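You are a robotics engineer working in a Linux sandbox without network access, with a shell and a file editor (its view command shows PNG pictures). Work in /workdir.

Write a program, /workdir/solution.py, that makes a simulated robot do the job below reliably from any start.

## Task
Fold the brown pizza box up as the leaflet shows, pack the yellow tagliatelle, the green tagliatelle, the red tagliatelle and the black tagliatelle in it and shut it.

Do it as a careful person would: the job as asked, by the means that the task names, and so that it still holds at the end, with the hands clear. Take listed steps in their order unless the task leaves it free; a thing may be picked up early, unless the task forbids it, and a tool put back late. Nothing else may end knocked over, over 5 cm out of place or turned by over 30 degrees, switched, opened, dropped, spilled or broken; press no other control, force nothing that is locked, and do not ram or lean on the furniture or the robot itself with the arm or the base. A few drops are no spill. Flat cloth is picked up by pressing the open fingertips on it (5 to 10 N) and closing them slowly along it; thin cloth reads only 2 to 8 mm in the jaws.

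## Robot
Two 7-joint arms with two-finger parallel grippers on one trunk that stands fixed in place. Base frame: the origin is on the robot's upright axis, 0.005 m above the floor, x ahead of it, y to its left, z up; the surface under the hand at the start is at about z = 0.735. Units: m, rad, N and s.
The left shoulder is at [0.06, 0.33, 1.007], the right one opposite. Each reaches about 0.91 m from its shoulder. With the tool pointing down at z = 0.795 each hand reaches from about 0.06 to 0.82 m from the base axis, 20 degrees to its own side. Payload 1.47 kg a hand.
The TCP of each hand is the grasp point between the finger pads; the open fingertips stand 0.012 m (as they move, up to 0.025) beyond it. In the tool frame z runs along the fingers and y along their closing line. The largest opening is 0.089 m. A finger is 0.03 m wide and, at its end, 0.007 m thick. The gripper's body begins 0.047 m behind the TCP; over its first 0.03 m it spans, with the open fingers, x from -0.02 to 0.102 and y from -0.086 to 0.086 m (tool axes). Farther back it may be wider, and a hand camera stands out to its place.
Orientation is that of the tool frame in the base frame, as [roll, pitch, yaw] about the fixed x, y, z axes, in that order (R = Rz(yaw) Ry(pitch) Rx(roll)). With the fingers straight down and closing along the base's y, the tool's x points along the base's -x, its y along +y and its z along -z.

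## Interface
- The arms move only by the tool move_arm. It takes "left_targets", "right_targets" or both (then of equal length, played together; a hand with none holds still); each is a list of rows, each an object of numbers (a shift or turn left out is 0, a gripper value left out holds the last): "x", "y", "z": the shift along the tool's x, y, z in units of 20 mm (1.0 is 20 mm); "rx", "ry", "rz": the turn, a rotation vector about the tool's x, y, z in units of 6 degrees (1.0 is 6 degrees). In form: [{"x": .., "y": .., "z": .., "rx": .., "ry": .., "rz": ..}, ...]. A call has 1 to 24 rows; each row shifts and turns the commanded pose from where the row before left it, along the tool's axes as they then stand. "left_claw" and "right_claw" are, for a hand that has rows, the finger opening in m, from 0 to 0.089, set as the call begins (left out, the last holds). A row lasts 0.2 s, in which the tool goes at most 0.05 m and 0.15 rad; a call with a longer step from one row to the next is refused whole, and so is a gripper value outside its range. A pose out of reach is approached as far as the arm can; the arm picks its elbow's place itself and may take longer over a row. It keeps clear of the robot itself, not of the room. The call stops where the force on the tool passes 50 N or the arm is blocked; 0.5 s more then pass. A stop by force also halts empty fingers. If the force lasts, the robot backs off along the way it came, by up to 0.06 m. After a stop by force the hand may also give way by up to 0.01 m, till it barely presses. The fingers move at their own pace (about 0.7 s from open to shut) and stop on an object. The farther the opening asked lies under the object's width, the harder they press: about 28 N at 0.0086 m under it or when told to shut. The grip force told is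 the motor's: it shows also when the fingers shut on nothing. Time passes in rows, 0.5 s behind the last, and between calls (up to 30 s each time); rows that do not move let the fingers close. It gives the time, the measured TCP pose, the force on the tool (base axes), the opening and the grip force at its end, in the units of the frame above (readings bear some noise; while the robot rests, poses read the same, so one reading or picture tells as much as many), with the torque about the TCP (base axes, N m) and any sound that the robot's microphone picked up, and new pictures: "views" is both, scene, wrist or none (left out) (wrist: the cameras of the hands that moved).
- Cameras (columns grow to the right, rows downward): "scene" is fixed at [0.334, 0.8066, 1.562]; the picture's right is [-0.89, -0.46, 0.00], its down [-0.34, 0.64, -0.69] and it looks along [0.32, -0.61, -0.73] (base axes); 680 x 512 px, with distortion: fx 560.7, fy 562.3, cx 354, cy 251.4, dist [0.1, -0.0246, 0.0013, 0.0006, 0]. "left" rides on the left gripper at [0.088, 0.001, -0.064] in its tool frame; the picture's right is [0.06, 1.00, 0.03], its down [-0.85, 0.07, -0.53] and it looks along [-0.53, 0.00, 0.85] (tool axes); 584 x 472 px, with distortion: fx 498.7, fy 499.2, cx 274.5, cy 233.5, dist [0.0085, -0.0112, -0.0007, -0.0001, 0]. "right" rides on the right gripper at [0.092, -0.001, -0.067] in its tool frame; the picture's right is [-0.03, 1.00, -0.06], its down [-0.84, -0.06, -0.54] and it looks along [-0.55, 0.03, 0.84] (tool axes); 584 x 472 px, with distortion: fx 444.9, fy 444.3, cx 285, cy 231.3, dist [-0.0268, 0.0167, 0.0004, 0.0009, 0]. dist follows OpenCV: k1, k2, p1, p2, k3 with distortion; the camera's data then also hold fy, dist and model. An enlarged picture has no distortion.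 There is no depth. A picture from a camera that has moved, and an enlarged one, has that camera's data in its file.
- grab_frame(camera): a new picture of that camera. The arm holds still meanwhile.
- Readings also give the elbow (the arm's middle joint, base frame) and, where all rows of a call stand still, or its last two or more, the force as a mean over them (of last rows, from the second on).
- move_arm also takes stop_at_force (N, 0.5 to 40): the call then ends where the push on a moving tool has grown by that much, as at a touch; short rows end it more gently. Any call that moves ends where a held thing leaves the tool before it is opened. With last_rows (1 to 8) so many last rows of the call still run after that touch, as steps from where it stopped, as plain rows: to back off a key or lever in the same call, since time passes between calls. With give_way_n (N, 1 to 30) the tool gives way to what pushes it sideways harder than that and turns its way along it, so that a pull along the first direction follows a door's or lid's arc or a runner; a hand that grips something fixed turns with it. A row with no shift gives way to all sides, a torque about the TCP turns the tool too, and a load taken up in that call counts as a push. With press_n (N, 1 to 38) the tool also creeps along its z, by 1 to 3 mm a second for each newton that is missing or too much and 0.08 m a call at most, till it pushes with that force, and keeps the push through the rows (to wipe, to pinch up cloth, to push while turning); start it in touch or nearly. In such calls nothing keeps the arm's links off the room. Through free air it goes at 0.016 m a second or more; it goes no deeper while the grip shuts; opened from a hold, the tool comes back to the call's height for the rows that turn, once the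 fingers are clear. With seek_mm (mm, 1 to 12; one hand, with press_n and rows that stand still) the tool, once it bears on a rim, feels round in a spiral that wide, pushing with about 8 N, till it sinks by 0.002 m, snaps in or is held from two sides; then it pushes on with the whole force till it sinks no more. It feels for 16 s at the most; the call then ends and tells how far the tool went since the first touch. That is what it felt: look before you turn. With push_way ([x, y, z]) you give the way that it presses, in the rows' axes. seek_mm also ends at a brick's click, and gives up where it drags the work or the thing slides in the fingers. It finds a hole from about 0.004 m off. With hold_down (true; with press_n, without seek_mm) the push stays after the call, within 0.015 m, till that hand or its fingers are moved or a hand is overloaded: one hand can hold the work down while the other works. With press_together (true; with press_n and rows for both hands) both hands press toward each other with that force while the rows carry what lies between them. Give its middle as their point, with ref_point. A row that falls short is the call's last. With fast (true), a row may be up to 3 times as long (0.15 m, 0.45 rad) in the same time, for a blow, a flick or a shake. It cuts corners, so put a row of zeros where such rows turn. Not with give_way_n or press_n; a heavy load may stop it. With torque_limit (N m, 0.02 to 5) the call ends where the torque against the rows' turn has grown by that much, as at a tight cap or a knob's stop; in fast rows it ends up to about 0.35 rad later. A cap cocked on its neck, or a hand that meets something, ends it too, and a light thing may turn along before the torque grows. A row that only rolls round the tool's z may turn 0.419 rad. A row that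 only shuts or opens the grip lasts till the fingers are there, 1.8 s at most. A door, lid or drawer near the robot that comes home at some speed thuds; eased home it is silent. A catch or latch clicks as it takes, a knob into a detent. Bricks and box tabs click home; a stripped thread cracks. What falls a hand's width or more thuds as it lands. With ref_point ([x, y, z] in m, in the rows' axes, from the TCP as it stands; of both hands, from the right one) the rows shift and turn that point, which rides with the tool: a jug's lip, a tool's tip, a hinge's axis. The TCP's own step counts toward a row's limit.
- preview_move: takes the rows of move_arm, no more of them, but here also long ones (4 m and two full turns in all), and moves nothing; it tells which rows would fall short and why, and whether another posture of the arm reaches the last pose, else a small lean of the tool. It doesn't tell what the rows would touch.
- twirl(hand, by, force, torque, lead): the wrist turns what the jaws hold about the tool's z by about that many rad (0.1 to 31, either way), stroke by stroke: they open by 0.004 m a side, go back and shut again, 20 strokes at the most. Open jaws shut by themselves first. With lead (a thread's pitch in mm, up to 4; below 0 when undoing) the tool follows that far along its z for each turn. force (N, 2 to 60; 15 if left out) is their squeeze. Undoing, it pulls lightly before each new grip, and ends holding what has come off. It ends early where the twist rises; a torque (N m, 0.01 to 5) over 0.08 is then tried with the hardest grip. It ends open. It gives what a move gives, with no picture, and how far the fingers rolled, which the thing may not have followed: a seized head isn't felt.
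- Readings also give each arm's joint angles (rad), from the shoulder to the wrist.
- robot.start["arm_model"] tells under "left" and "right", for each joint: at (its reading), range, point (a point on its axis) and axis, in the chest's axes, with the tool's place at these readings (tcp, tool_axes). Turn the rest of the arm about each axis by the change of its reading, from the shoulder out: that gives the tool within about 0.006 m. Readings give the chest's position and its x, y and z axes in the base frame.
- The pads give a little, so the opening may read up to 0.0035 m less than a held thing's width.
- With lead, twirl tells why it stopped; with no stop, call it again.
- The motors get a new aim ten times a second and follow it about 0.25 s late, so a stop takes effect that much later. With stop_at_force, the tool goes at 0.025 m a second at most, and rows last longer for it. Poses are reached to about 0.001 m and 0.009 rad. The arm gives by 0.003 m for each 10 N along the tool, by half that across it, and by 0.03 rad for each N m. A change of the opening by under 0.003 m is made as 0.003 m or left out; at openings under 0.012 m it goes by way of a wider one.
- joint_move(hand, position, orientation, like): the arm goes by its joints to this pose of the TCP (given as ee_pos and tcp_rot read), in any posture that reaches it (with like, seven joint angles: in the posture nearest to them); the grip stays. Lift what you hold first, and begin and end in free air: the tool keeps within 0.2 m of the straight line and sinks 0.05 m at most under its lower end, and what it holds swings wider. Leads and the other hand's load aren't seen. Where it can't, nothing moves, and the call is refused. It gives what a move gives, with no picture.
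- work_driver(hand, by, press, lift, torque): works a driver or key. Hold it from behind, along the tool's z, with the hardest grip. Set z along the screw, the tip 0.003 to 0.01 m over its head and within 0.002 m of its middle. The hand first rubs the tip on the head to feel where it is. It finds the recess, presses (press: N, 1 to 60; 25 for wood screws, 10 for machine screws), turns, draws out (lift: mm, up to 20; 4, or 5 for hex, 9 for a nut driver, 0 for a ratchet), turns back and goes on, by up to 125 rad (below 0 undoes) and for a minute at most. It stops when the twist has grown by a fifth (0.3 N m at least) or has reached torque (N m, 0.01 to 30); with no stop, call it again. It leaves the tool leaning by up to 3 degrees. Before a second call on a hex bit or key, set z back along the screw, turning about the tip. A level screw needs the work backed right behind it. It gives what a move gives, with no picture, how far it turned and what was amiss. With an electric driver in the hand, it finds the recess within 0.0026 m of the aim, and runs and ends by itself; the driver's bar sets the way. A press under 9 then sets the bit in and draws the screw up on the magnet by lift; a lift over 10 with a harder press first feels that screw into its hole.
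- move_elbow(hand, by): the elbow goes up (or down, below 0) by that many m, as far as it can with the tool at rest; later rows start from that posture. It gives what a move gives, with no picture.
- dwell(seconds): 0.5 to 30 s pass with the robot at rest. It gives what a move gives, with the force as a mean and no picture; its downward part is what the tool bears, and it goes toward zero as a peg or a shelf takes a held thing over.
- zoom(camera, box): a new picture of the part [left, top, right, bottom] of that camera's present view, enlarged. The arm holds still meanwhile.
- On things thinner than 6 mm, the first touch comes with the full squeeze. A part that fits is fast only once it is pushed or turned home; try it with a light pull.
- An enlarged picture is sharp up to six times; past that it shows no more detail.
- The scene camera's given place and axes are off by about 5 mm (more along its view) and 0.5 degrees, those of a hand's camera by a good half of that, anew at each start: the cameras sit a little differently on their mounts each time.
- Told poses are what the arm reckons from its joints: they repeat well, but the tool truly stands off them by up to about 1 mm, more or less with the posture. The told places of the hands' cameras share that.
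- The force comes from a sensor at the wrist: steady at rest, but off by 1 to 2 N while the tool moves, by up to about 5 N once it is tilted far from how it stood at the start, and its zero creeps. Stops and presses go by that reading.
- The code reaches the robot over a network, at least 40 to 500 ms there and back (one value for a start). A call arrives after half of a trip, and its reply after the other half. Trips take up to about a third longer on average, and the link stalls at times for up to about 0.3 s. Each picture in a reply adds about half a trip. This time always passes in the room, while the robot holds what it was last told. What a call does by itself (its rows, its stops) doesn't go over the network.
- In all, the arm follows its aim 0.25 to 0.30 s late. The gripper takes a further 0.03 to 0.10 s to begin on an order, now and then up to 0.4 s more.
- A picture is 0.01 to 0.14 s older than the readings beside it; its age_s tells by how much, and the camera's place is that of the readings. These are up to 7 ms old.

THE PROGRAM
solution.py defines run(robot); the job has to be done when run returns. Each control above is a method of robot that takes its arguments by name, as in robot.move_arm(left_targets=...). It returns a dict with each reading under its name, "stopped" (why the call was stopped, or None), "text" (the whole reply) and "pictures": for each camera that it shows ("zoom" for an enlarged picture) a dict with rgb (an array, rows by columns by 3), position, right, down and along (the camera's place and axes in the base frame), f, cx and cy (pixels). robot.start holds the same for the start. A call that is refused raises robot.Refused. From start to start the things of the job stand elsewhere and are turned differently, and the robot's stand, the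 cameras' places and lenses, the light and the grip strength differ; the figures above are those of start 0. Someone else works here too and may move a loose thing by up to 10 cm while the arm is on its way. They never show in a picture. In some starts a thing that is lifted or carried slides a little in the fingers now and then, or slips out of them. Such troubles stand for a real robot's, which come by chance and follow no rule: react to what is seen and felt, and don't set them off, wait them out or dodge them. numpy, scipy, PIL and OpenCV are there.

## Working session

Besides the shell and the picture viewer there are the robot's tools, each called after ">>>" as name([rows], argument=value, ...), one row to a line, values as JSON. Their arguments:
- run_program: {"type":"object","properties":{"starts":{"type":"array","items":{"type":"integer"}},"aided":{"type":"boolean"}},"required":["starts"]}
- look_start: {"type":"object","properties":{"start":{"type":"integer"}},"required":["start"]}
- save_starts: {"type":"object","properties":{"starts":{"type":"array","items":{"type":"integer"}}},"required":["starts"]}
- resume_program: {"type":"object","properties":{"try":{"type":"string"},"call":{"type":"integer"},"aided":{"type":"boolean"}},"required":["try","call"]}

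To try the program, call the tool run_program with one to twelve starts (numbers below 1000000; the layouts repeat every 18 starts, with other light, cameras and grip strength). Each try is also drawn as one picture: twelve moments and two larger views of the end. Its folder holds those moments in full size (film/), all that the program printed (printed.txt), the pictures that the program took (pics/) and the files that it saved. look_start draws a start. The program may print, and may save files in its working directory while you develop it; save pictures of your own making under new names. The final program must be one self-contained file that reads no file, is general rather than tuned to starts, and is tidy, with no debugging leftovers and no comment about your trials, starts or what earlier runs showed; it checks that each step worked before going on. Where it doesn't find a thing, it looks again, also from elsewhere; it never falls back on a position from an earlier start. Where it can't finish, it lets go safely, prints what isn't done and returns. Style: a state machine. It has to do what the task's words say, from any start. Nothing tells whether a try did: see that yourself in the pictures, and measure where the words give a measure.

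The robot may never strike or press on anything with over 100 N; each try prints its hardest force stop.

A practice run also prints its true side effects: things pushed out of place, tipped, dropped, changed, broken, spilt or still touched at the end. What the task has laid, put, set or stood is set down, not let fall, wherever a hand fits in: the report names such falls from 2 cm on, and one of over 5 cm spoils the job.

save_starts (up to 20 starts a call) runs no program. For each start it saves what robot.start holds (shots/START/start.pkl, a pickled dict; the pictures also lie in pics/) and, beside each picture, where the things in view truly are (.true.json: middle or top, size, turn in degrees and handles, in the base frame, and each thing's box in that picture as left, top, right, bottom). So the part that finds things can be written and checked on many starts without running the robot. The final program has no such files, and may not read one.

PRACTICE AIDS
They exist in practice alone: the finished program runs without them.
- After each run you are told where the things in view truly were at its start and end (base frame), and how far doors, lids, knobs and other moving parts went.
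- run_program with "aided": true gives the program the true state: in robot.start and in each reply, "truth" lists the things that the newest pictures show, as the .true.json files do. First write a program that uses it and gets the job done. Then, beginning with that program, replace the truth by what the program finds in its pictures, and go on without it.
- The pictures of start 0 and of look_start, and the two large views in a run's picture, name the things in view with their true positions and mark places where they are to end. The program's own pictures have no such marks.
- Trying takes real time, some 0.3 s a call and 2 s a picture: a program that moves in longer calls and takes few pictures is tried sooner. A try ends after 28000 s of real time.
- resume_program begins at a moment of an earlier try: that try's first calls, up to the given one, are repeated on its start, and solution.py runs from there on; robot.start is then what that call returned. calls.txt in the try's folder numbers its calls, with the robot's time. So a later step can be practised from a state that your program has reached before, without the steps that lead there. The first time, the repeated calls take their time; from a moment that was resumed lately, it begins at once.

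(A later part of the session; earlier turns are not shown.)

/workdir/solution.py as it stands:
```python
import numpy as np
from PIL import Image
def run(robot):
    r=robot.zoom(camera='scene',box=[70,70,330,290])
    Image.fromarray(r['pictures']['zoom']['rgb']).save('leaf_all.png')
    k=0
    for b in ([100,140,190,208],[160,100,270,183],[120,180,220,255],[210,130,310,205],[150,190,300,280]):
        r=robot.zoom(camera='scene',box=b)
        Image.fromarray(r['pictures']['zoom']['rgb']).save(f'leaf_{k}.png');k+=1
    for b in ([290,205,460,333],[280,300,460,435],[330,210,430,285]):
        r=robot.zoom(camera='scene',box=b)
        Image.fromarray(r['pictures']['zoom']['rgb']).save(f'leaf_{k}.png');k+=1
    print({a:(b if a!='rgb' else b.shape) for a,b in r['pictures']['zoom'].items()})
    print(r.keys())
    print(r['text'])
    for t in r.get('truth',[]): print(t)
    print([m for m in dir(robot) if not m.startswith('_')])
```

>>> run_program(starts=[4], aided=true)

```text
start 4: the program ran to its end; ended at 3 s after 9 calls; force stops 0; side effects: none; picture: runs/002_start4/film.png
truly, at the start (base frame, m): brown pizza box middle [0.61, 0.265, 0.74], turned 29.0 degrees; tagliatelle middle [0.6, -0.186, 0.752], turned 76.0 degrees; brown pizza box inside top [0.609, 0.266, 0.742], turned 29.0 degrees; tagliatelle middle [0.681, -0.094, 0.752], turned -146.0 degrees; tagliatelle middle [0.57, 0.007, 0.752], turned 27.0 degrees; tagliatelle middle [0.799, -0.108, 0.752], turned -153.0 degrees; brown pizza box left back ear middle [0.461, 0.311, 0.74], turned to 0.0 degrees (shut 90.0, open 0.0); brown pizza box left side middle [0.515, 0.213, 0.74], turned to 0.0 degrees (shut 90.0, open 0.0); brown pizza box left lid wing middle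 [0.416, 0.415, 0.74], turned to 0.0 degrees (shut 90.0, open 0.0); brown pizza box back wall middle [0.555, 0.364, 0.74], turned to -0.0 degrees (shut 90.0, open 0.0); yellow salt vial middle [0.68, -0.29, 0.794], turned -80.0 degrees; brown pizza box left front ear middle [0.569, 0.114, 0.74], turned to -0.0 degrees (shut 90.0, open 0.0); brown pizza box lid middle [0.503, 0.459, 0.74], turned to -0.0 degrees (shut 90.0, open 0.0); brown pizza box front wall middle [0.664, 0.166, 0.74], turned to -0.0 degrees (shut 90.0, open 0.0); brown pizza box right back ear middle [0.65, 0.416, 0.74], turned to 0.0 degrees (shut 90.0, open 0.0); brown pizza box wall top middle [0.679, 0.139, 0.74], turned to -0.0 degrees (shut 90.0, open 0.0)
truly, at the end (base frame, m): brown pizza box middle [0.61, 0.265, 0.74], turned 29.0 degrees; tagliatelle middle [0.6, -0.186, 0.752], turned 76.0 degrees; brown pizza box inside top [0.609, 0.266, 0.742], turned 29.0 degrees; tagliatelle middle [0.681, -0.094, 0.752], turned -146.0 degrees; tagliatelle middle [0.57, 0.007, 0.752], turned 27.0 degrees; tagliatelle middle [0.799, -0.108, 0.752], turned -153.0 degrees; brown pizza box left back ear middle [0.461, 0.311, 0.74], turned to 0.0 degrees (shut 90.0, open 0.0); brown pizza box left side middle [0.515, 0.213, 0.74], turned to 0.0 degrees (shut 90.0, open 0.0); brown pizza box left lid wing middle [0.416, 0.415, 0.74], turned to 0.0 degrees (shut 90.0, open 0.0); brown pizza box back wall middle [0.555, 0.364, 0.74], turned to -0.0 degrees (shut 90.0, open 0.0); yellow salt vial middle [0.68, -0.29, 0.794], turned -80.0 degrees; brown pizza box left front ear middle [0.569, 0.114, 0.74], turned to -0.0 degrees (shut 90.0, open 0.0); brown pizza box lid middle [0.503, 0.459, 0.74],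 turned to -0.0 degrees (shut 90.0, open 0.0); brown pizza box front wall middle [0.664, 0.166, 0.74], turned to -0.0 degrees (shut 90.0, open 0.0); brown pizza box right back ear middle [0.65, 0.416, 0.74], turned to 0.0 degrees (shut 90.0, open 0.0); brown pizza box wall top middle [0.679, 0.139, 0.74], turned to -0.0 degrees (shut 90.0, open 0.0)
truly, parts that move: brown pizza box left back ear turns from 90 (shut) to 0 (open) degrees: 0 at the start, 0 to 0 on the way, 0 at the end; brown pizza box left side turns from 90 (shut) to 0 (open) degrees: 0 at the start, 0 to 0 on the way, 0 at the end; brown pizza box left lid wing turns from 90 (shut) to 0 (open) degrees: 0 at the start, 0 to 0 on the way, 0 at the end; brown pizza box back wall turns from 90 (shut) to 0 (open) degrees: -0 at the start, -0 to -0 on the way, -0 at the end; brown pizza box left front ear turns from 90 (shut) to 0 (open) degrees: -0 at the start, -0 to -0 on the way, -0 at the end; brown pizza box lid turns from 90 (shut) to 0 (open) degrees: -0 at the start, -0 to -0 on the way, -0 at the end; brown pizza box front wall turns from 90 (shut) to 0 (open) degrees: -0 at the start, -0 to -0 on the way, -0 at the end; brown pizza box right back ear turns from 90 (shut) to 0 (open) degrees: 0 at the start, 0 to 0 on the way, 0 at the end
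za box inside', 'top': [0.609, 0.266, 0.742], 'size': [0.136, 0.136], 'yaw': 29.0}
{'name': 'tagliatelle', 'centre': [0.681, -0.094, 0.752], 'size': [0.048, 0.046, 0.026], 'yaw': -146.0, 'tilt': 0, 'foot_top_z': [0.739, 0.764]}
{'name': 'tagliatelle', 'centre': [0.57, 0.007, 0.752], 'size': [0.048, 0.046, 0.026], 'yaw': 27.0, 'tilt': 0, 'foot_top_z': [0.739, 0.764]}
{'name': 'tagliatelle', 'centre': [0.799, -0.108, 0.752], 'size': [0.048, 0.046, 0.026], 'yaw': -153.0, 'tilt': 0, 'foot_top_z': [0.739, 0.764]}
{'name': 'brown pizza box left back ear', 'centre': [0.461, 0.311, 0.74], 'handles': [[0.459, 0.336, 0.74]], 'moves': 'turns', 'axis': [0.88, 0.48, 0.0], 'pivot': [0.474, 0.285, 0.74], 'now': 0.0, 'shut_open': [90.0, 0.0]}
{'name': 'brown pizza box left side', 'centre': [0.515, 0.213, 0.74], 'moves': 'turns', 'axis': [-0.48, 0.88, 0.0], 'pivot': [0.538, 0.225, 0.74], 'now': 0.0, 'shut_open': [90.0, 0.0]}
{'name': 'brown pizza box left lid wing', 'centre': [0.416, 0.415, 0.74], 'handles': [[0.395, 0.417, 0.74]], 'moves': 'turns', 'axis': [-0.48, 0.88, 0.0], 'pivot': [0.435, 0.422, 0.74], 'now': 0.0, 'shut_open': [90.0, 0.0]}
{'name': 'brown pizza box back wall', 'centre': [0.555, 0.364, 0.74], 'moves': 'turns', 'axis': [0.88, 0.48, 0.0], 'pivot': [0.568, 0.341, 0.74], 'now': -0.0, 'shut_open': [90.0, 0.0]}
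{'name': 'yellow salt vial', 'centre': [0.68, -0.29, 0.794], 'size': [0.024, 0.024, 0.11], 'yaw': -80.0, 'tilt': 0, 'foot_top_z': [0.739, 0.849]}
{'name': 'brown pizza box left front ear', 'centre': [0.569, 0.114, 0.74], 'handles': [[0.589, 0.099, 0.74]], 'moves': 'turns', 'axis': [-0.88, -0.48, 0.0], 'pivot': [0.555, 0.139, 0.74], 'now': -0.0, 'shut_open': [90.0, 0.0]}
{'name': 'brown pizza box lid', 'centre': [0.503, 0.459, 0.74], 'moves': 'turns', 'axis': [0.88, 0.48, 0.0], 'pivot': [0.542, 0.387, 0.74], 'now': -0.0, 'shut_open': [90.0, 0.0]}
{'name': 'brown pizza box front wall', 'centre': [0.664, 0.166, 0.74], 'moves': 'turns', 'axis': [-0.88, -0.48, 0.0], 'pivot': [0.651, 0.189, 0.74], 'now': -0.0, 'shut_open': [90.0, 0.0]}
{'name': 'brown pizza box right back ear', 'centre': [0.65, 0.416, 0.74], 'handles': [[0.635, 0.433, 0.74]], 'moves': 'turns', 'axis': [0.88, 0.48, 0.0], 'pivot': [0.665, 0.39, 0.74], 'now': 0.0, 'shut_open': [90.0, 0.0]}
{'name': 'brown pizza box wall top', 'centre': [0.679, 0.139, 0.74], 'moves': 'turns', 'axis': [-0.88, -0.48, 0.0], 'pivot': [0.677, 0.143, 0.74], 'now': -0.0, 'shut_open': [90.0, 0.0]}
['Refused', 'start']
```

```bash
cd /workdir && ls -R runs/002_start4 | head -60; head -c 1800 runs/002_start4/printed.txt; cat runs/002_start4/calls.txt
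```

```text
runs/002_start4:
calls.txt
film
film.png
leaf_0.png
leaf_1.png
leaf_2.png
leaf_3.png
leaf_4.png
leaf_5.png
leaf_6.png
leaf_7.png
leaf_all.png
pics
printed.txt
solution.py

runs/002_start4/film:
00_0s.png
01_0s.png
02_0s.png
03_0s.png
04_0s.png
05_0s.png
06_3s.png
07_3s.png
08_3s.png
09_3s.png
10_3s.png
11_3s.png

runs/002_start4/pics:
000_left.json
000_left.png
000_right.json
000_right.png
000_scene.json
000_scene.png
001_zoom.json
001_zoom.png
002_zoom.json
002_zoom.png
003_zoom.json
003_zoom.png
004_zoom.json
004_zoom.png
005_zoom.json
005_zoom.png
006_zoom.json
006_zoom.png
007_zoom.json
007_zoom.png
008_zoom.json
008_zoom.png
009_zoom.json
009_zoom.png
{'position': array([0.2042, 0.9075, 1.3834]), 'right': array([-0.8086, -0.5883,  0.    ]), 'down': array([-0.3646,  0.5011, -0.7849]), 'along': array([ 0.4618, -0.6346, -0.6197]), 'f': 3173.3, 'cx': 126.8, 'cy': 313.2, 'age_s': 0.104, 'rgb': (513, 680, 3)}
dict_keys(['stopped', 'text', '6.82 times; it has an f, cx and cy of its own', 'truth', 'pictures'])
6.82 times; it has an f, cx and cy of its own
{'name': 'brown pizza box', 'centre': [0.61, 0.265, 0.74], 'size': [0.163, 0.173, 0.003], 'yaw': 29.0, 'tilt': 0, 'foot_top_z': [0.739, 0.742]}
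{'name': 'tagliatelle', 'centre': [0.6, -0.186, 0.752], 'size': [0.048, 0.046, 0.026], 'yaw': 76.0, 'tilt': 0, 'foot_top_z': [0.739, 0.764]}
{'name': 'brown pizza box inside', 'top': [0.609, 0.266, 0.742], 'size': [0.136, 0.136], 'yaw': 29.0}
{'name': 'tagliatelle', 'centre': [0.681, -0.094, 0.752], 'size': [0.048, 0.046, 0.026], 'yaw': -146.0, 'tilt': 0, 'foot_top_z': [0.739, 0.764]}
{'name': 'tagliatelle', 'centre': [0.57, 0.007, 0.752], 'size': [0.048, 0.046, 0.026], 'yaw': 27.0, 'tilt': 0, 'foot_top_z': [0.739, 0.764]}
{'name': 'tagliatelle', 'centre': [0.799, -0.108, 0.752], 'size': [0.048, 0.046, 0.026], 'yaw': -153.0, 'tilt': 0, 'foot_top_z': [0.739, 0.764]}
{'name': 'brown pizza box left back ear', 'centre': [0.461, 0.311, 0.74], 'handles': [[0.459, 0.336, 0.74]], 'moves': 'turns', 'axis': [0.88, 0.48, 0.0], 'pivot': [0.474, 0.285, 0.74], 'now': 0.0, 'shut_open': [90.0, 0.0]}
{'name': 'brown pizza box left side', 'centre': [0.515, 0.213, 0.74], 'moves': 'turns', 'axis': [-0.48, 0.88, 0.0], 'pivot': [0.538, 0.225, 0.74], 'now': 0.0, 'shut_open': [90.0, 0.0]}
{'name': 'brown pizza box left lid wing', 'centre': [0.416, 0.415, 0.74], 'handles': [[0.395, 0.417, 0.74]], 'moves': 'turns', 'axis': [-0.48, 0.88, 0.0], 'pivot': [0.4351 0.1 s zoom
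2 0.4 s zoom
3 0.7 s zoom
4 1.0 s zoom
5 1.3 s zoom
6 1.6 s zoom
7 1.9 s zoom
8 2.2 s zoom
9 2.5 s zoom
```

View /workdir/runs/002_start4/leaf_all.png

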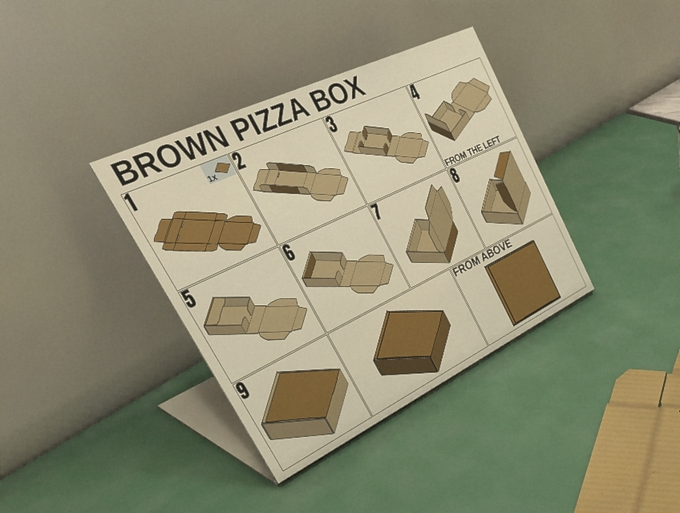

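```bash
cd /workdir && cat > tmp/leaf.py <<'E'
import json,cv2,numpy as np
d='runs/002_start4/pics/'
def K(i):
    j=json.load(open(d+f'{i:03d}_zoom.json'));return np.array([[j['f'],0,j['cx']],[0,j['f'],j['cy']],[0,0,1]])
W,H=1900,1400
Hm=cv2.getPerspectiveTransform(np.float32([[90,163],[472,27],[594,290],[278,484]]),np.float32([[0,0],[W,0],[W,H],[0,H]]))
out=cv2.warpPerspective(cv2.imread(d+'001_zoom.png'),Hm,(W,H),flags=cv2.INTER_CUBIC)
for i in [6,5,4,3,2]:
    M=Hm@K(1)@np.linalg.inv(K(i));im=cv2.imread(d+f'{i:03d}_zoom.png')
    w=cv2.warpPerspective(im,M,(W,H),flags=cv2.INTER_CUBIC);m=cv2.erode(cv2.warpPerspective(np.ones(im.shape[:2],np.uint8),M,(W,H)),np.ones((9,9)))>0
    out[m]=w[m]
cv2.imwrite('tmp/leaf.png',out)
E
python3 tmp/leaf.py
```

```text
(no output)
```

View /workdir/tmp/leaf.png

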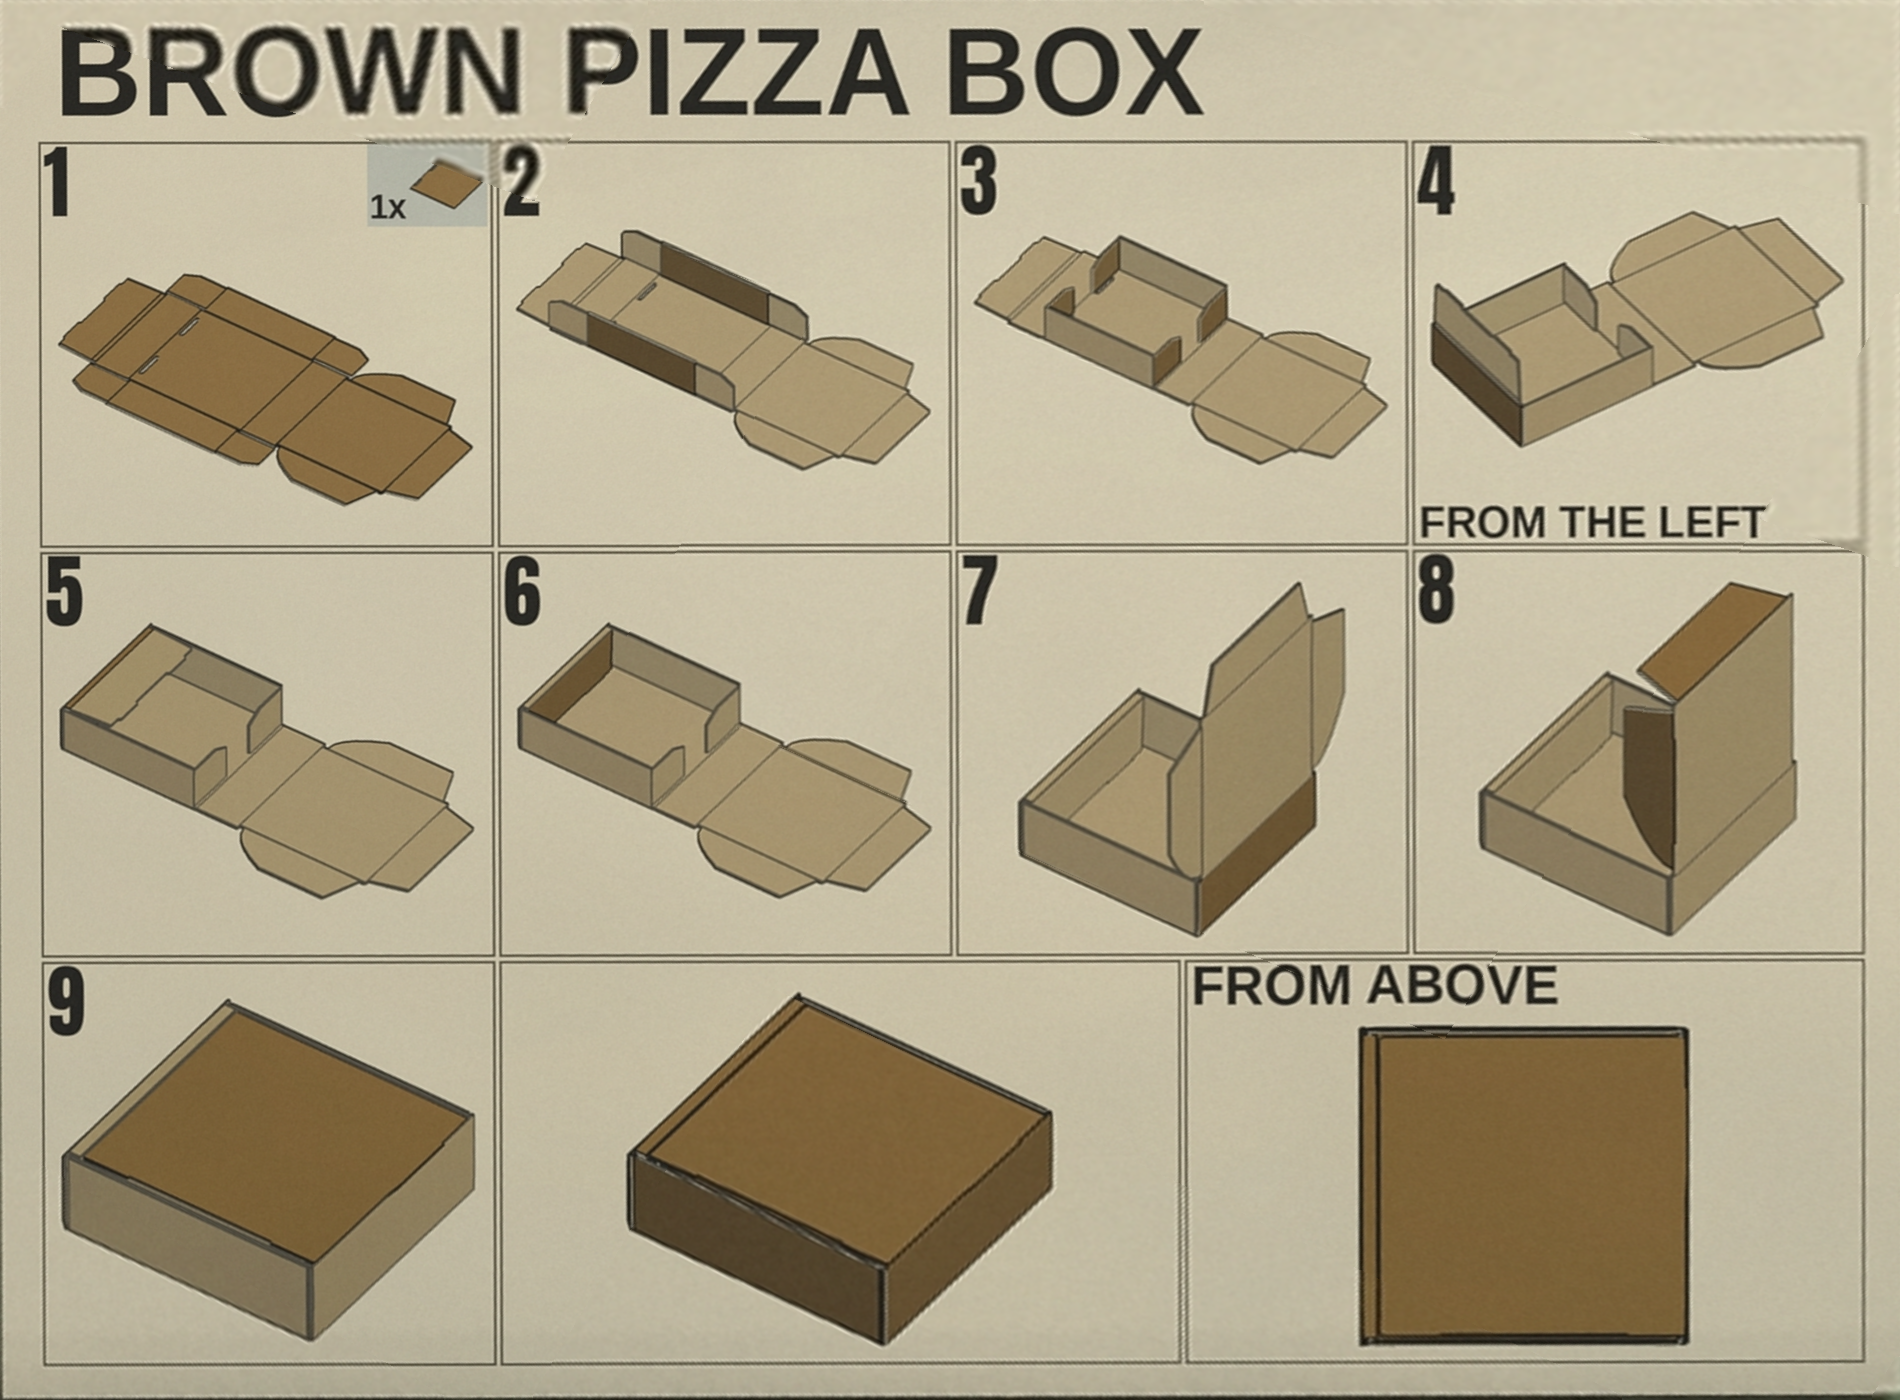

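View /workdir/runs/002_start4/leaf_5.png

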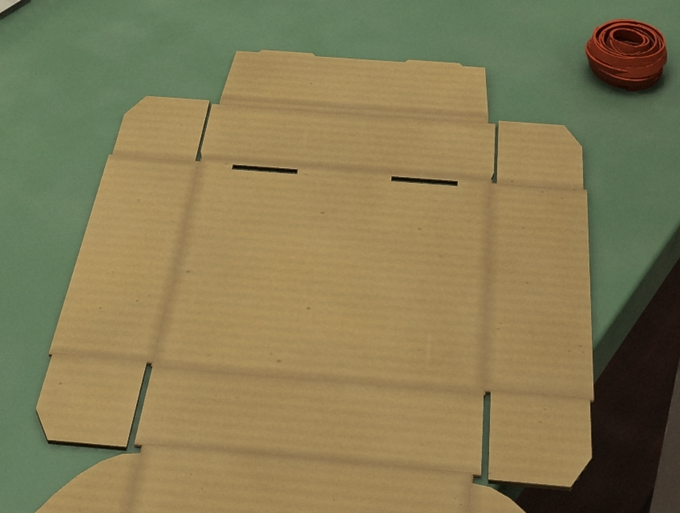

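```bash
cd /workdir && python3 -c "import mujoco" ; pip list 2>/dev/null | head -40; which gcc g++ cc; mkdir -p dev && cat > dev/lib0.py <<'E'
import numpy as np, cv2, pickle, time
from PIL import Image
from scipy.spatial.transform import Rotation as Rot
DOWN=np.array([[-1.,0,0],[0,1,0],[0,0,-1]])
def rz(a): return Rot.from_euler('z',a,degrees=True).as_matrix()
def ry(a): return Rot.from_euler('y',a,degrees=True).as_matrix()
def rx(a): return Rot.from_euler('x',a,degrees=True).as_matrix()
def project(pic,P):
    P=np.atleast_2d(P)-pic['position']
    c=np.stack([P@pic['right'],P@pic['down'],P@pic['along']],-1)
    x,y=c[...,0]/c[...,2],c[...,1]/c[...,2]
    if pic.get('dist') is not None:
        k1,k2,p1,p2,k3=pic['dist'];r2=x*x+y*y;k=1+k1*r2+k2*r2**2+k3*r2**3
        x,y=x*k+2*p1*x*y+p2*(r2+2*x*x),y*k+p1*(r2+2*y*y)+2*p2*x*y
    return np.stack([pic['f']*x+pic['cx'],pic.get('fy',pic['f'])*y+pic['cy']],-1)
class Arms:
    def __init__(s,robot):
        s.robot=robot;s.r=robot.start;s.cmd={};s.sync();s.n=0
        s.scene=robot.start.get('pictures',{}).get('scene') or robot.grab_frame(camera='scene')['pictures']['scene']
    def meas(s,h): return np.array(s.r[h+'_ee_pos']),Rot.from_euler('xyz',s.r[h+'_tcp_rot']).as_matrix()
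    def sync(s,hs=('left','right')):
        for h in hs: s.cmd[h]=s.meas(h)
    def play(s,paths,claw={},**kw):
        n=len(next(iter(paths.values())))
        for i in range(0,n,24):
            a=dict(kw)
            for h,path in paths.items():
                p,R=s.cmd[h];rows=[]
                for q,Q in path[i:i+24]:
                    d=R.T@(q-p)/0.02;w=np.degrees(Rot.from_matrix(R.T@Q).as_rotvec())/6
                    rows.append(dict(zip(('x','y','z','rx','ry','rz'),map(float,[*d,*w]))));p,R=q,Q
                s.cmd[h]=(p,R);a[h+'_targets']=rows
                if h in claw:a[h+'_claw']=claw[h]
            s.r=s.robot.move_arm(**a)
            if s.r['stopped']:
                print('STOP',s.r['stopped']);s.sync(paths);return s.r
        return s.r
    def go(s,claw={},step=0.04,turn=0.14,kw={},**goal):
        n=1
        for h,(q,Q) in goal.items():
            p,R=s.cmd[h];n=max(n,int(np.ceil(np.linalg.norm(np.array(q)-p)/step)),int(np.ceil(Rot.from_matrix(R.T@Q).magnitude()/turn)))
        paths={}
        for h,(q,Q) in goal.items():
            p,R=s.cmd[h];w=Rot.from_matrix(R.T@Q).as_rotvec()
            paths[h]=[(p+(np.array(q)-p)*k/n,R@Rot.from_rotvec(w*k/n).as_matrix()) for k in range(1,n+1)]
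        return s.play(paths,claw,**kw)
    def snap(s,name,P,half):
        u=project(s.scene,P)[0];d=np.linalg.norm(np.array(P)-s.scene['position']);w=half/d*s.scene['f']
        r=s.robot.zoom(camera='scene',box=[int(max(0,u[0]-w)),int(max(0,u[1]-w*.75)),int(min(679,u[0]+w)),int(min(511,u[1]+w*.75))])
        Image.fromarray(r['pictures']['zoom']['rgb']).save(name+'.png');pickle.dump(r['pictures']['zoom'],open(name+'.pkl','wb'));return r
E
cat > dev/e1.py <<'E'
def run(robot):
    A=Arms(robot)
    cam=A.scene['position']
    p=np.array([0.50,0.42,0.98])
    v=p-cam;v/=np.linalg.norm(v)
    print(v)
    # tool x along the view ray: fingers seen in their plane
    y=np.cross(v,[0,0,1.]);y/=np.linalg.norm(y);y=-y
    x=-v;z=np.cross(x,y)
    R=np.stack([x,y,z],1);print(R)
    r=A.go(left=(p,R));print(r['text'])
    A.snap('g_open',p-0.04*z,0.13)
    r=A.go(left=(p,R),claw={'left':0.04});r=A.go(left=(p,R))
    A.snap('g_half',p-0.04*z,0.13)
    r=A.go(left=(p,R),claw={'left':0.0});r=A.go(left=(p,R));print(r['text'])
    A.snap('g_shut',p-0.04*z,0.13)
    A.snap('g_shut2',p,0.06)
    # side view
    yy=v;xx=np.cross(yy,[0,0,-1.]);xx/=np.linalg.norm(xx);
    if xx[0]>0: xx=-xx;yy=-yy
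    R=np.stack([xx,yy,np.cross(xx,yy)],1);print(R)
    r=A.go(left=(p,R));print(r['text'])
    A.snap('g_side',p-0.07*R[:,2],0.17)
    A.snap('g_side2',p,0.06)
    r=A.go(left=(np.array([0.3,0.2,1.1]),DOWN))
    b=np.array([0.61,0.265,0.742]);Rb=rz(29)
    k=0
    for yy in (-0.14,0.0,0.14,0.28):
        for xx in (-0.07,0.07):
            A.snap(f'b{k}',b+Rb@[xx,yy,0],0.11);k+=1
E
cat dev/lib0.py dev/e1.py > solution.py
```

```text
which: no gcc in (/usr/local/sbin:/usr/local/bin:/usr/sbin:/usr/bin:/sbin:/bin)
which: no g++ in (/usr/local/sbin:/usr/local/bin:/usr/sbin:/usr/bin:/sbin:/bin)
which: no cc in (/usr/local/sbin:/usr/local/bin:/usr/sbin:/usr/bin:/sbin:/bin)
```

>>> run_program(starts=[4], aided=true)

```text
start 4: the program ran to its end; ended at 16 s after 21 calls; force stops 0; side effects: none; picture: runs/003_start4/film.png
truly, at the start (base frame, m): brown pizza box middle [0.61, 0.265, 0.74], turned 29.0 degrees; tagliatelle middle [0.6, -0.186, 0.752], turned 76.0 degrees; brown pizza box inside top [0.609, 0.266, 0.742], turned 29.0 degrees; tagliatelle middle [0.681, -0.094, 0.752], turned -146.0 degrees; tagliatelle middle [0.57, 0.007, 0.752], turned 27.0 degrees; tagliatelle middle [0.799, -0.108, 0.752], turned -153.0 degrees; brown pizza box left back ear middle [0.461, 0.311, 0.74], turned to 0.0 degrees (shut 90.0, open 0.0); brown pizza box left side middle [0.515, 0.213, 0.74], turned to 0.0 degrees (shut 90.0, open 0.0); brown pizza box left lid wing middle [0.416, 0.415, 0.74], turned to 0.0 degrees (shut 90.0, open 0.0); brown pizza box back wall middle [0.555, 0.364, 0.74], turned to -0.0 degrees (shut 90.0, open 0.0); yellow salt vial middle [0.68, -0.29, 0.794], turned -80.0 degrees; brown pizza box left front ear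 middle [0.569, 0.114, 0.74], turned to -0.0 degrees (shut 90.0, open 0.0); brown pizza box lid middle [0.503, 0.459, 0.74], turned to -0.0 degrees (shut 90.0, open 0.0); brown pizza box front wall middle [0.664, 0.166, 0.74], turned to -0.0 degrees (shut 90.0, open 0.0); brown pizza box right back ear middle [0.65, 0.416, 0.74], turned to 0.0 degrees (shut 90.0, open 0.0); brown pizza box wall top middle [0.679, 0.139, 0.74], turned to -0.0 degrees (shut 90.0, open 0.0)
truly, at the end (base frame, m): brown pizza box middle [0.61, 0.265, 0.74], turned 29.0 degrees; tagliatelle middle [0.6, -0.186, 0.752], turned 76.0 degrees; brown pizza box inside top [0.609, 0.266, 0.742], turned 29.0 degrees; tagliatelle middle [0.681, -0.094, 0.752], turned -146.0 degrees; tagliatelle middle [0.57, 0.007, 0.752], turned 27.0 degrees; tagliatelle middle [0.799, -0.108, 0.752], turned -153.0 degrees; yellow salt vial middle [0.68, -0.29, 0.794], turned -80.0 degrees; brown pizza box left front ear middle [0.569, 0.114, 0.74], turned to -0.0 degrees (shut 90.0, open 0.0); brown pizza box left side middle [0.515, 0.213, 0.74], turned to 0.0 degrees (shut 90.0, open 0.0); brown pizza box left back ear middle [0.461, 0.311, 0.74], turned to 0.0 degrees (shut 90.0, open 0.0)
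truly, parts that move: brown pizza box left back ear turns from 90 (shut) to 0 (open) degrees: 0 at the start, 0 to 0 on the way, 0 at the end; brown pizza box left side turns from 90 (shut) to 0 (open) degrees: 0 at the start, 0 to 0 on the way, 0 at the end; brown pizza box left lid wing turns from 90 (shut) to 0 (open) degrees: 0 at the start, 0 to 0 on the way, 0 at the end; brown pizza box back wall turns from 90 (shut) to 0 (open) degrees: -0 at the start, -0 to -0 on the way, -0 at the end; brown pizza box left front ear turns from 90 (shut) to 0 (open) degrees: -0 at the start, -0 to -0 on the way, -0 at the end; brown pizza box lid turns from 90 (shut) to 0 (open) degrees: -0 at the start, -0 to -0 on the way, -0 at the end; brown pizza box front wall turns from 90 (shut) to 0 (open) degrees: -0 at the start, -0 to -0 on the way, -0 at the end; brown pizza box right back ear turns from 90 (shut) to 0 (open) degrees: 0 at the start, 0 to 0 on the way, 0 at the end

left_gripper_width: 0.0888
left_grasp_force: 0.1
left_joint angles: [2.304, -1.55, -0.962, 1.712, -1.461, 2.679, -3.06]
left_elbow: [0.2879, 0.5179, 1.0428]
left hand out of reach, approached as far as the arm can: row 8 (row 8: joint 7 at its end (1 is at the shoulder); short by 0.015 m and 0.087 rad)
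right_ee_pos: [0.4278, -0.1765, 1.0041]
right_tcp_rot: [-3.141, 0.0, -3.141]
right_force: [0.1, -0.1, -0.2]
right_torque: [0.02, 0.01, -0.01]
right_gripper_width: 0.0888
right_grasp_force: 0.1
right_joint angles: [1.159, -0.342, -0.675, 2.199, -0.225, 1.222, -2.552]
right_elbow: [0.066, -0.3979, 1.297]
left joints allow a turn about the tool's z of: [0.0, -6.283]
chest position: [-0.0, 0.0, 1.007]
chest axes: [[1.0, -0.0001, 0.0], [0.0001, 1.0, 0.0], [0.0, 0.0, 1.0]]
t: 7.1
left_ee_pos: [0.4866, 0.3883, 0.9922]
left_tcp_rot: [3.082, -0.506, 2.332]
left_force: [0.3, 0.6, -0.4]
left_mean force: [0.29, 0.66, -0.38]
left_torque: [-0.07, 0.05, 0.04]
left_gripper_width: 0.0
left_grasp_force: 16.7
left_joint angles: [2.306, -1.546, -0.962, 1.709, -1.461, 2.677, -3.06]
left_elbow: [0.2879, 0.518, 1.044]
right_ee_pos: [0.4278, -0.1762, 1.0041]
right_tcp_rot: [-3.141, 0.0, -3.141]
right_force: [0.1, -0.1, -0.1]
right_mean force: [0.11, -0.01, -0.25]
right_torque: [0.01, 0.02, 0.0]
right_gripper_width: 0.0888
right_grasp_force: 0.0
right_joint angles: [1.159, -0.342, -0.675, 2.199, -0.225, 1.222, -2.552]
right_elbow: [0.066, -0.3979, 1.297]
left joints allow a turn about the tool's z of: [0.0, -6.283]
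chest position: [-0.0001, 0.0, 1.007]
chest axes: [[1.0, 0.0, 0.0], [0.0, 1.0, 0.0], [0.0, 0.0, 1.0]]
[[-0.85492919 -0.42348617 -0.2995923 ]
 [-0.51874472  0.69793614  0.49374999]
 [-0.          0.57753321 -0.81636719]]
t: 10.8
left_ee_pos: [0.4867, 0.389, 0.992]
left_tcp_rot: [2.637, 0.051, -2.407]
left_force: [0.1, 0.8, -0.3]
left_torque: [-0.1, 0.02, 0.04]
left_gripper_width: 0.0
left_grasp_force: 17.6
left_joint angles: [2.251, -1.47, -1.033, 1.714, -1.393, 2.59, -1.504]
left_elbow: [0.277, 0.5261, 1.063]
right_ee_pos: [0.4277, -0.1762, 1.0041]
right_tcp_rot: [-3.141, 0.0, -3.141]
right_force: [-0.1, -0.2, -0.1]
right_torque: [0.03, -0.01, 0.0]
right_gripper_width: 0.0888
right_grasp_force: 0.0
right_joint angles: [1.159, -0.342, -0.675, 2.199, -0.225, 1.222, -2.552]
right_elbow: [0.066, -0.3979, 1.297]
left joints allow a turn about the tool's z of: [1.571, -5.061]
chest position: [-0.0001, 0.0, 1.007]
chest axes: [[1.0, 0.0, 0.0], [0.0, 1.0, 0.0], [0.0, 0.0, 1.0]]
```

```bash
cd /workdir && cat > dev/mont.py <<'E'
import sys,glob
from PIL import Image,ImageDraw
# usage: mont.py out cols width files...
out,cols,w=sys.argv[1],int(sys.argv[2]),int(sys.argv[3]);fs=sys.argv[4:]
h=int(w*0.755)
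W=Image.new('RGB',(cols*w,h*((len(fs)+cols-1)//cols)))
for i,f in enumerate(fs):
    im=Image.open(f).convert('RGB');im.thumbnail((w,h),Image.LANCZOS);ImageDraw.Draw(im).text((3,3),f.split('/')[-1][:-4],fill=(255,255,0))
    W.paste(im,((i%cols)*w,(i//cols)*h))
W.save(out)
E
python3 dev/mont.py tmp/m.png 3 640 runs/003_start4/g_*.png
cat > tmp/ortho.py <<'E'
import sys;sys.path.insert(0,'dev')
from lib0 import *
b=np.array([0.6097,0.2652,0.7418]);Rb=rz(28.8)
s=3
xs=np.arange(-150*s,150*s)/s/1000;ys=np.arange(-220*s,370*s)/s/1000
Y,X=np.meshgrid(ys,xs);P=b+np.stack([X,Y,0*X],-1)@Rb.T
out=np.zeros(X.shape+(3,),np.uint8)
for k in range(8):
    pic=pickle.load(open(f'runs/003_start4/b{k}.pkl','rb'));u=project(pic,P).astype(np.float32)
    w=cv2.remap(pic['rgb'],u[...,0],u[...,1],cv2.INTER_CUBIC);h_,w_=pic['rgb'].shape[:2]
    m=(u[...,0]>2)&(u[...,0]<w_-3)&(u[...,1]>2)&(u[...,1]<h_-3);out[m]=w[m]
Image.fromarray(out).save('tmp/ortho.png')
E
python3 tmp/ortho.py
```

```text
(no output)
```

View /workdir/tmp/m.png

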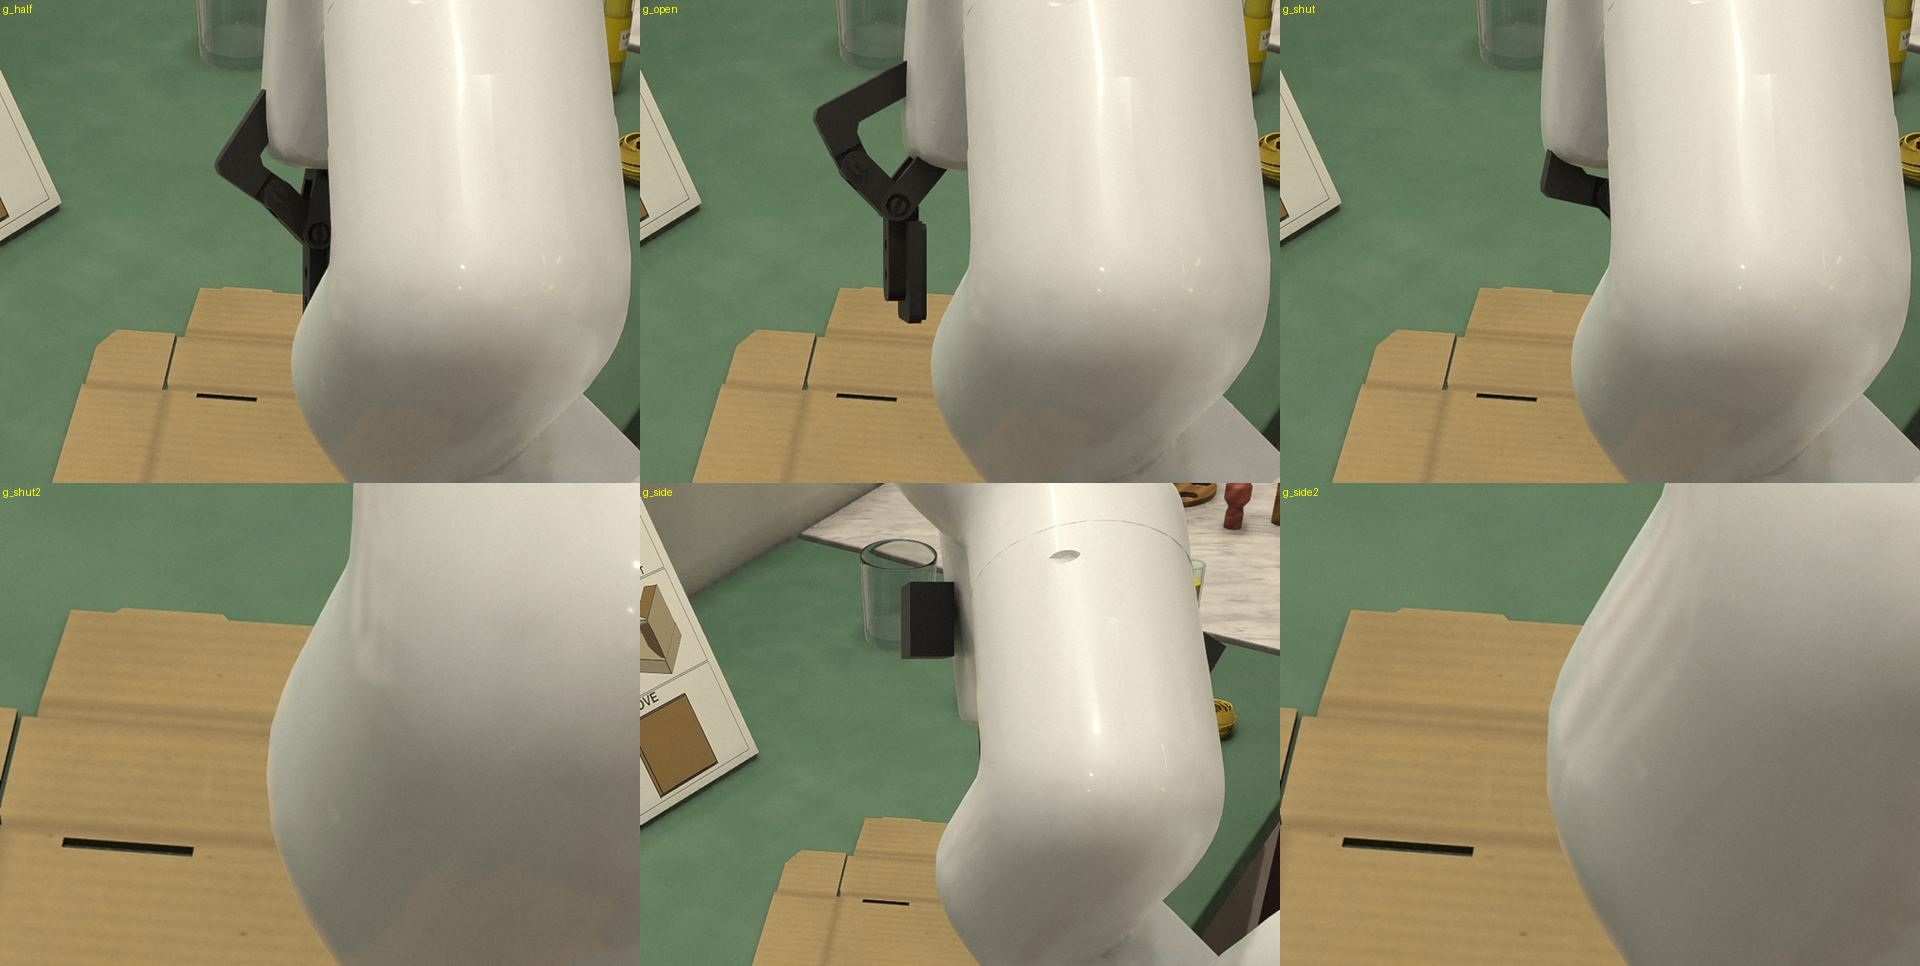

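View /workdir/tmp/ortho.png

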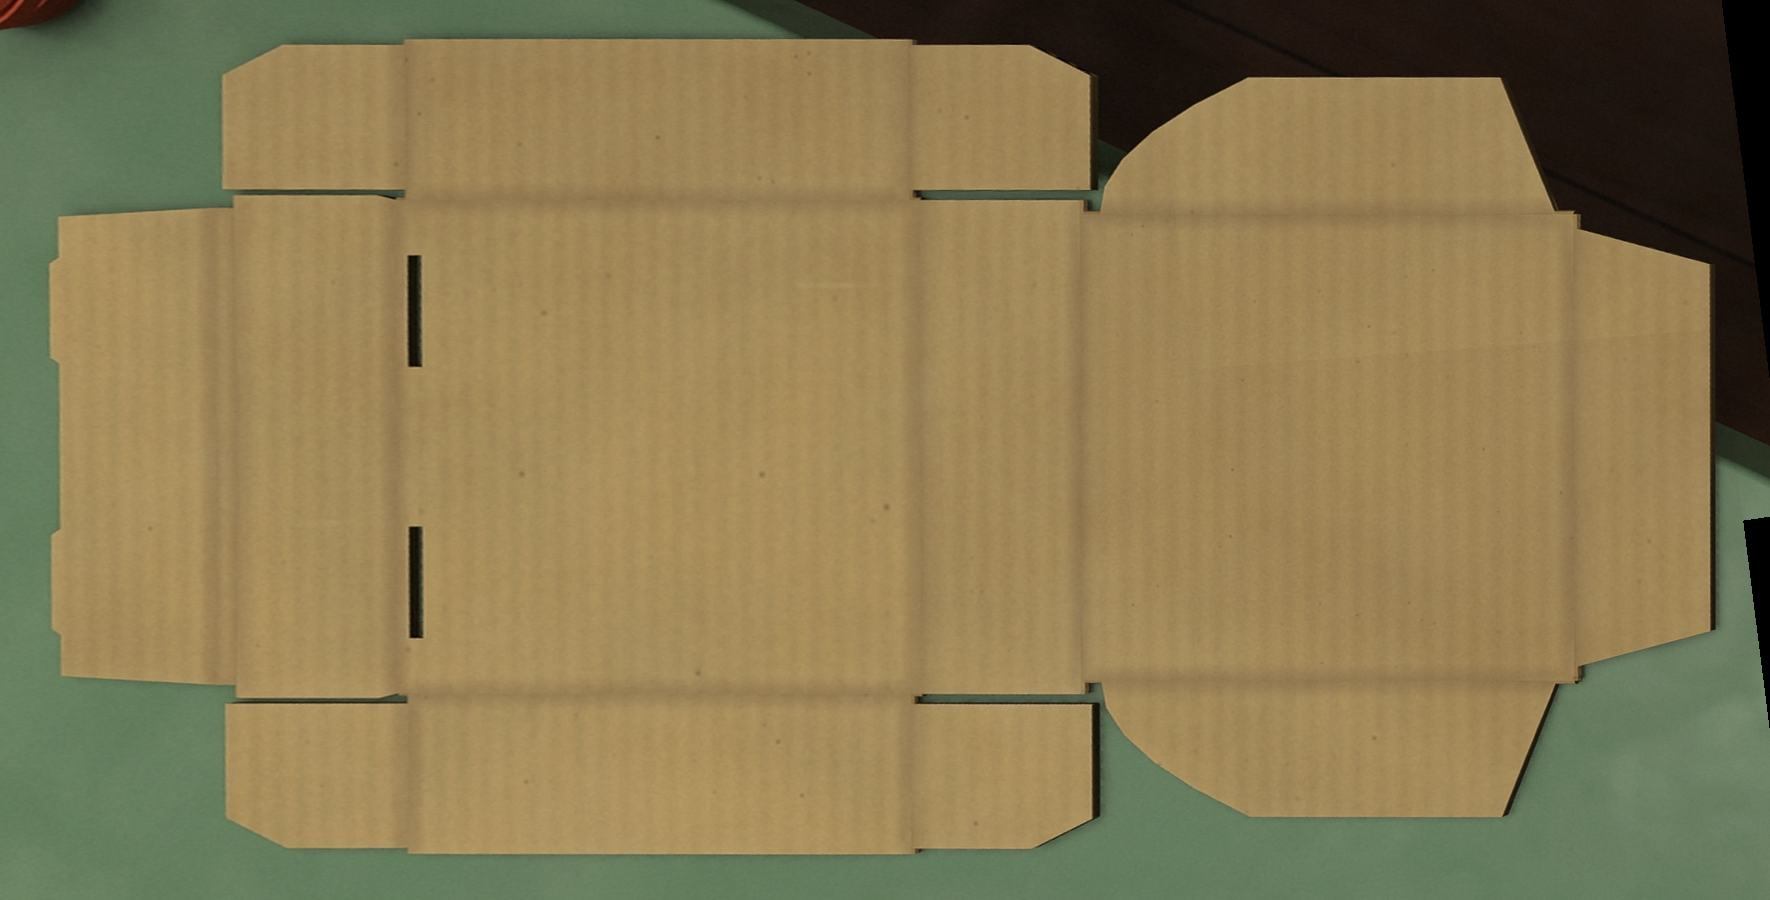

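```bash
cd /workdir && cat > dev/e1.py <<'E'
def run(robot):
    A=Arms(robot)
    cam=A.scene['position']
    p=np.array([0.62,0.30,1.08])
    v=p-cam;v/=np.linalg.norm(v)
    def shot(n,half,off):
        q,R=A.meas('left');A.snap(n,q-off*R[:,2],half);pickle.dump((q,R),open(n+'_pose.pkl','wb'))
    y=np.cross(v,[0,0,1.]);y/=np.linalg.norm(y);y=-y
    x=-v;z=np.cross(x,y)
    R=np.stack([x,y,z],1)
    r=A.go(left=(p,R))
    shot('g_open',0.17,0.07)
    shot('g_open2',0.07,0.02)
    r=A.go(left=(p,R),claw={'left':0.0});r=A.go(left=(p,R))
    shot('g_shut',0.17,0.07)
    shot('g_shut2',0.06,0.0)
    yy=v;xx=np.cross(yy,[0,0,-1.]);xx/=np.linalg.norm(xx);
    if xx[0]>0: xx=-xx;yy=-yy
    R=np.stack([xx,yy,np.cross(xx,yy)],1)
    r=A.go(left=(p,R))
    shot('g_side',0.17,0.07)
    shot('g_side2',0.06,0.0)
E
cat dev/lib0.py dev/e1.py > solution.py
```

```text
(no output)
```

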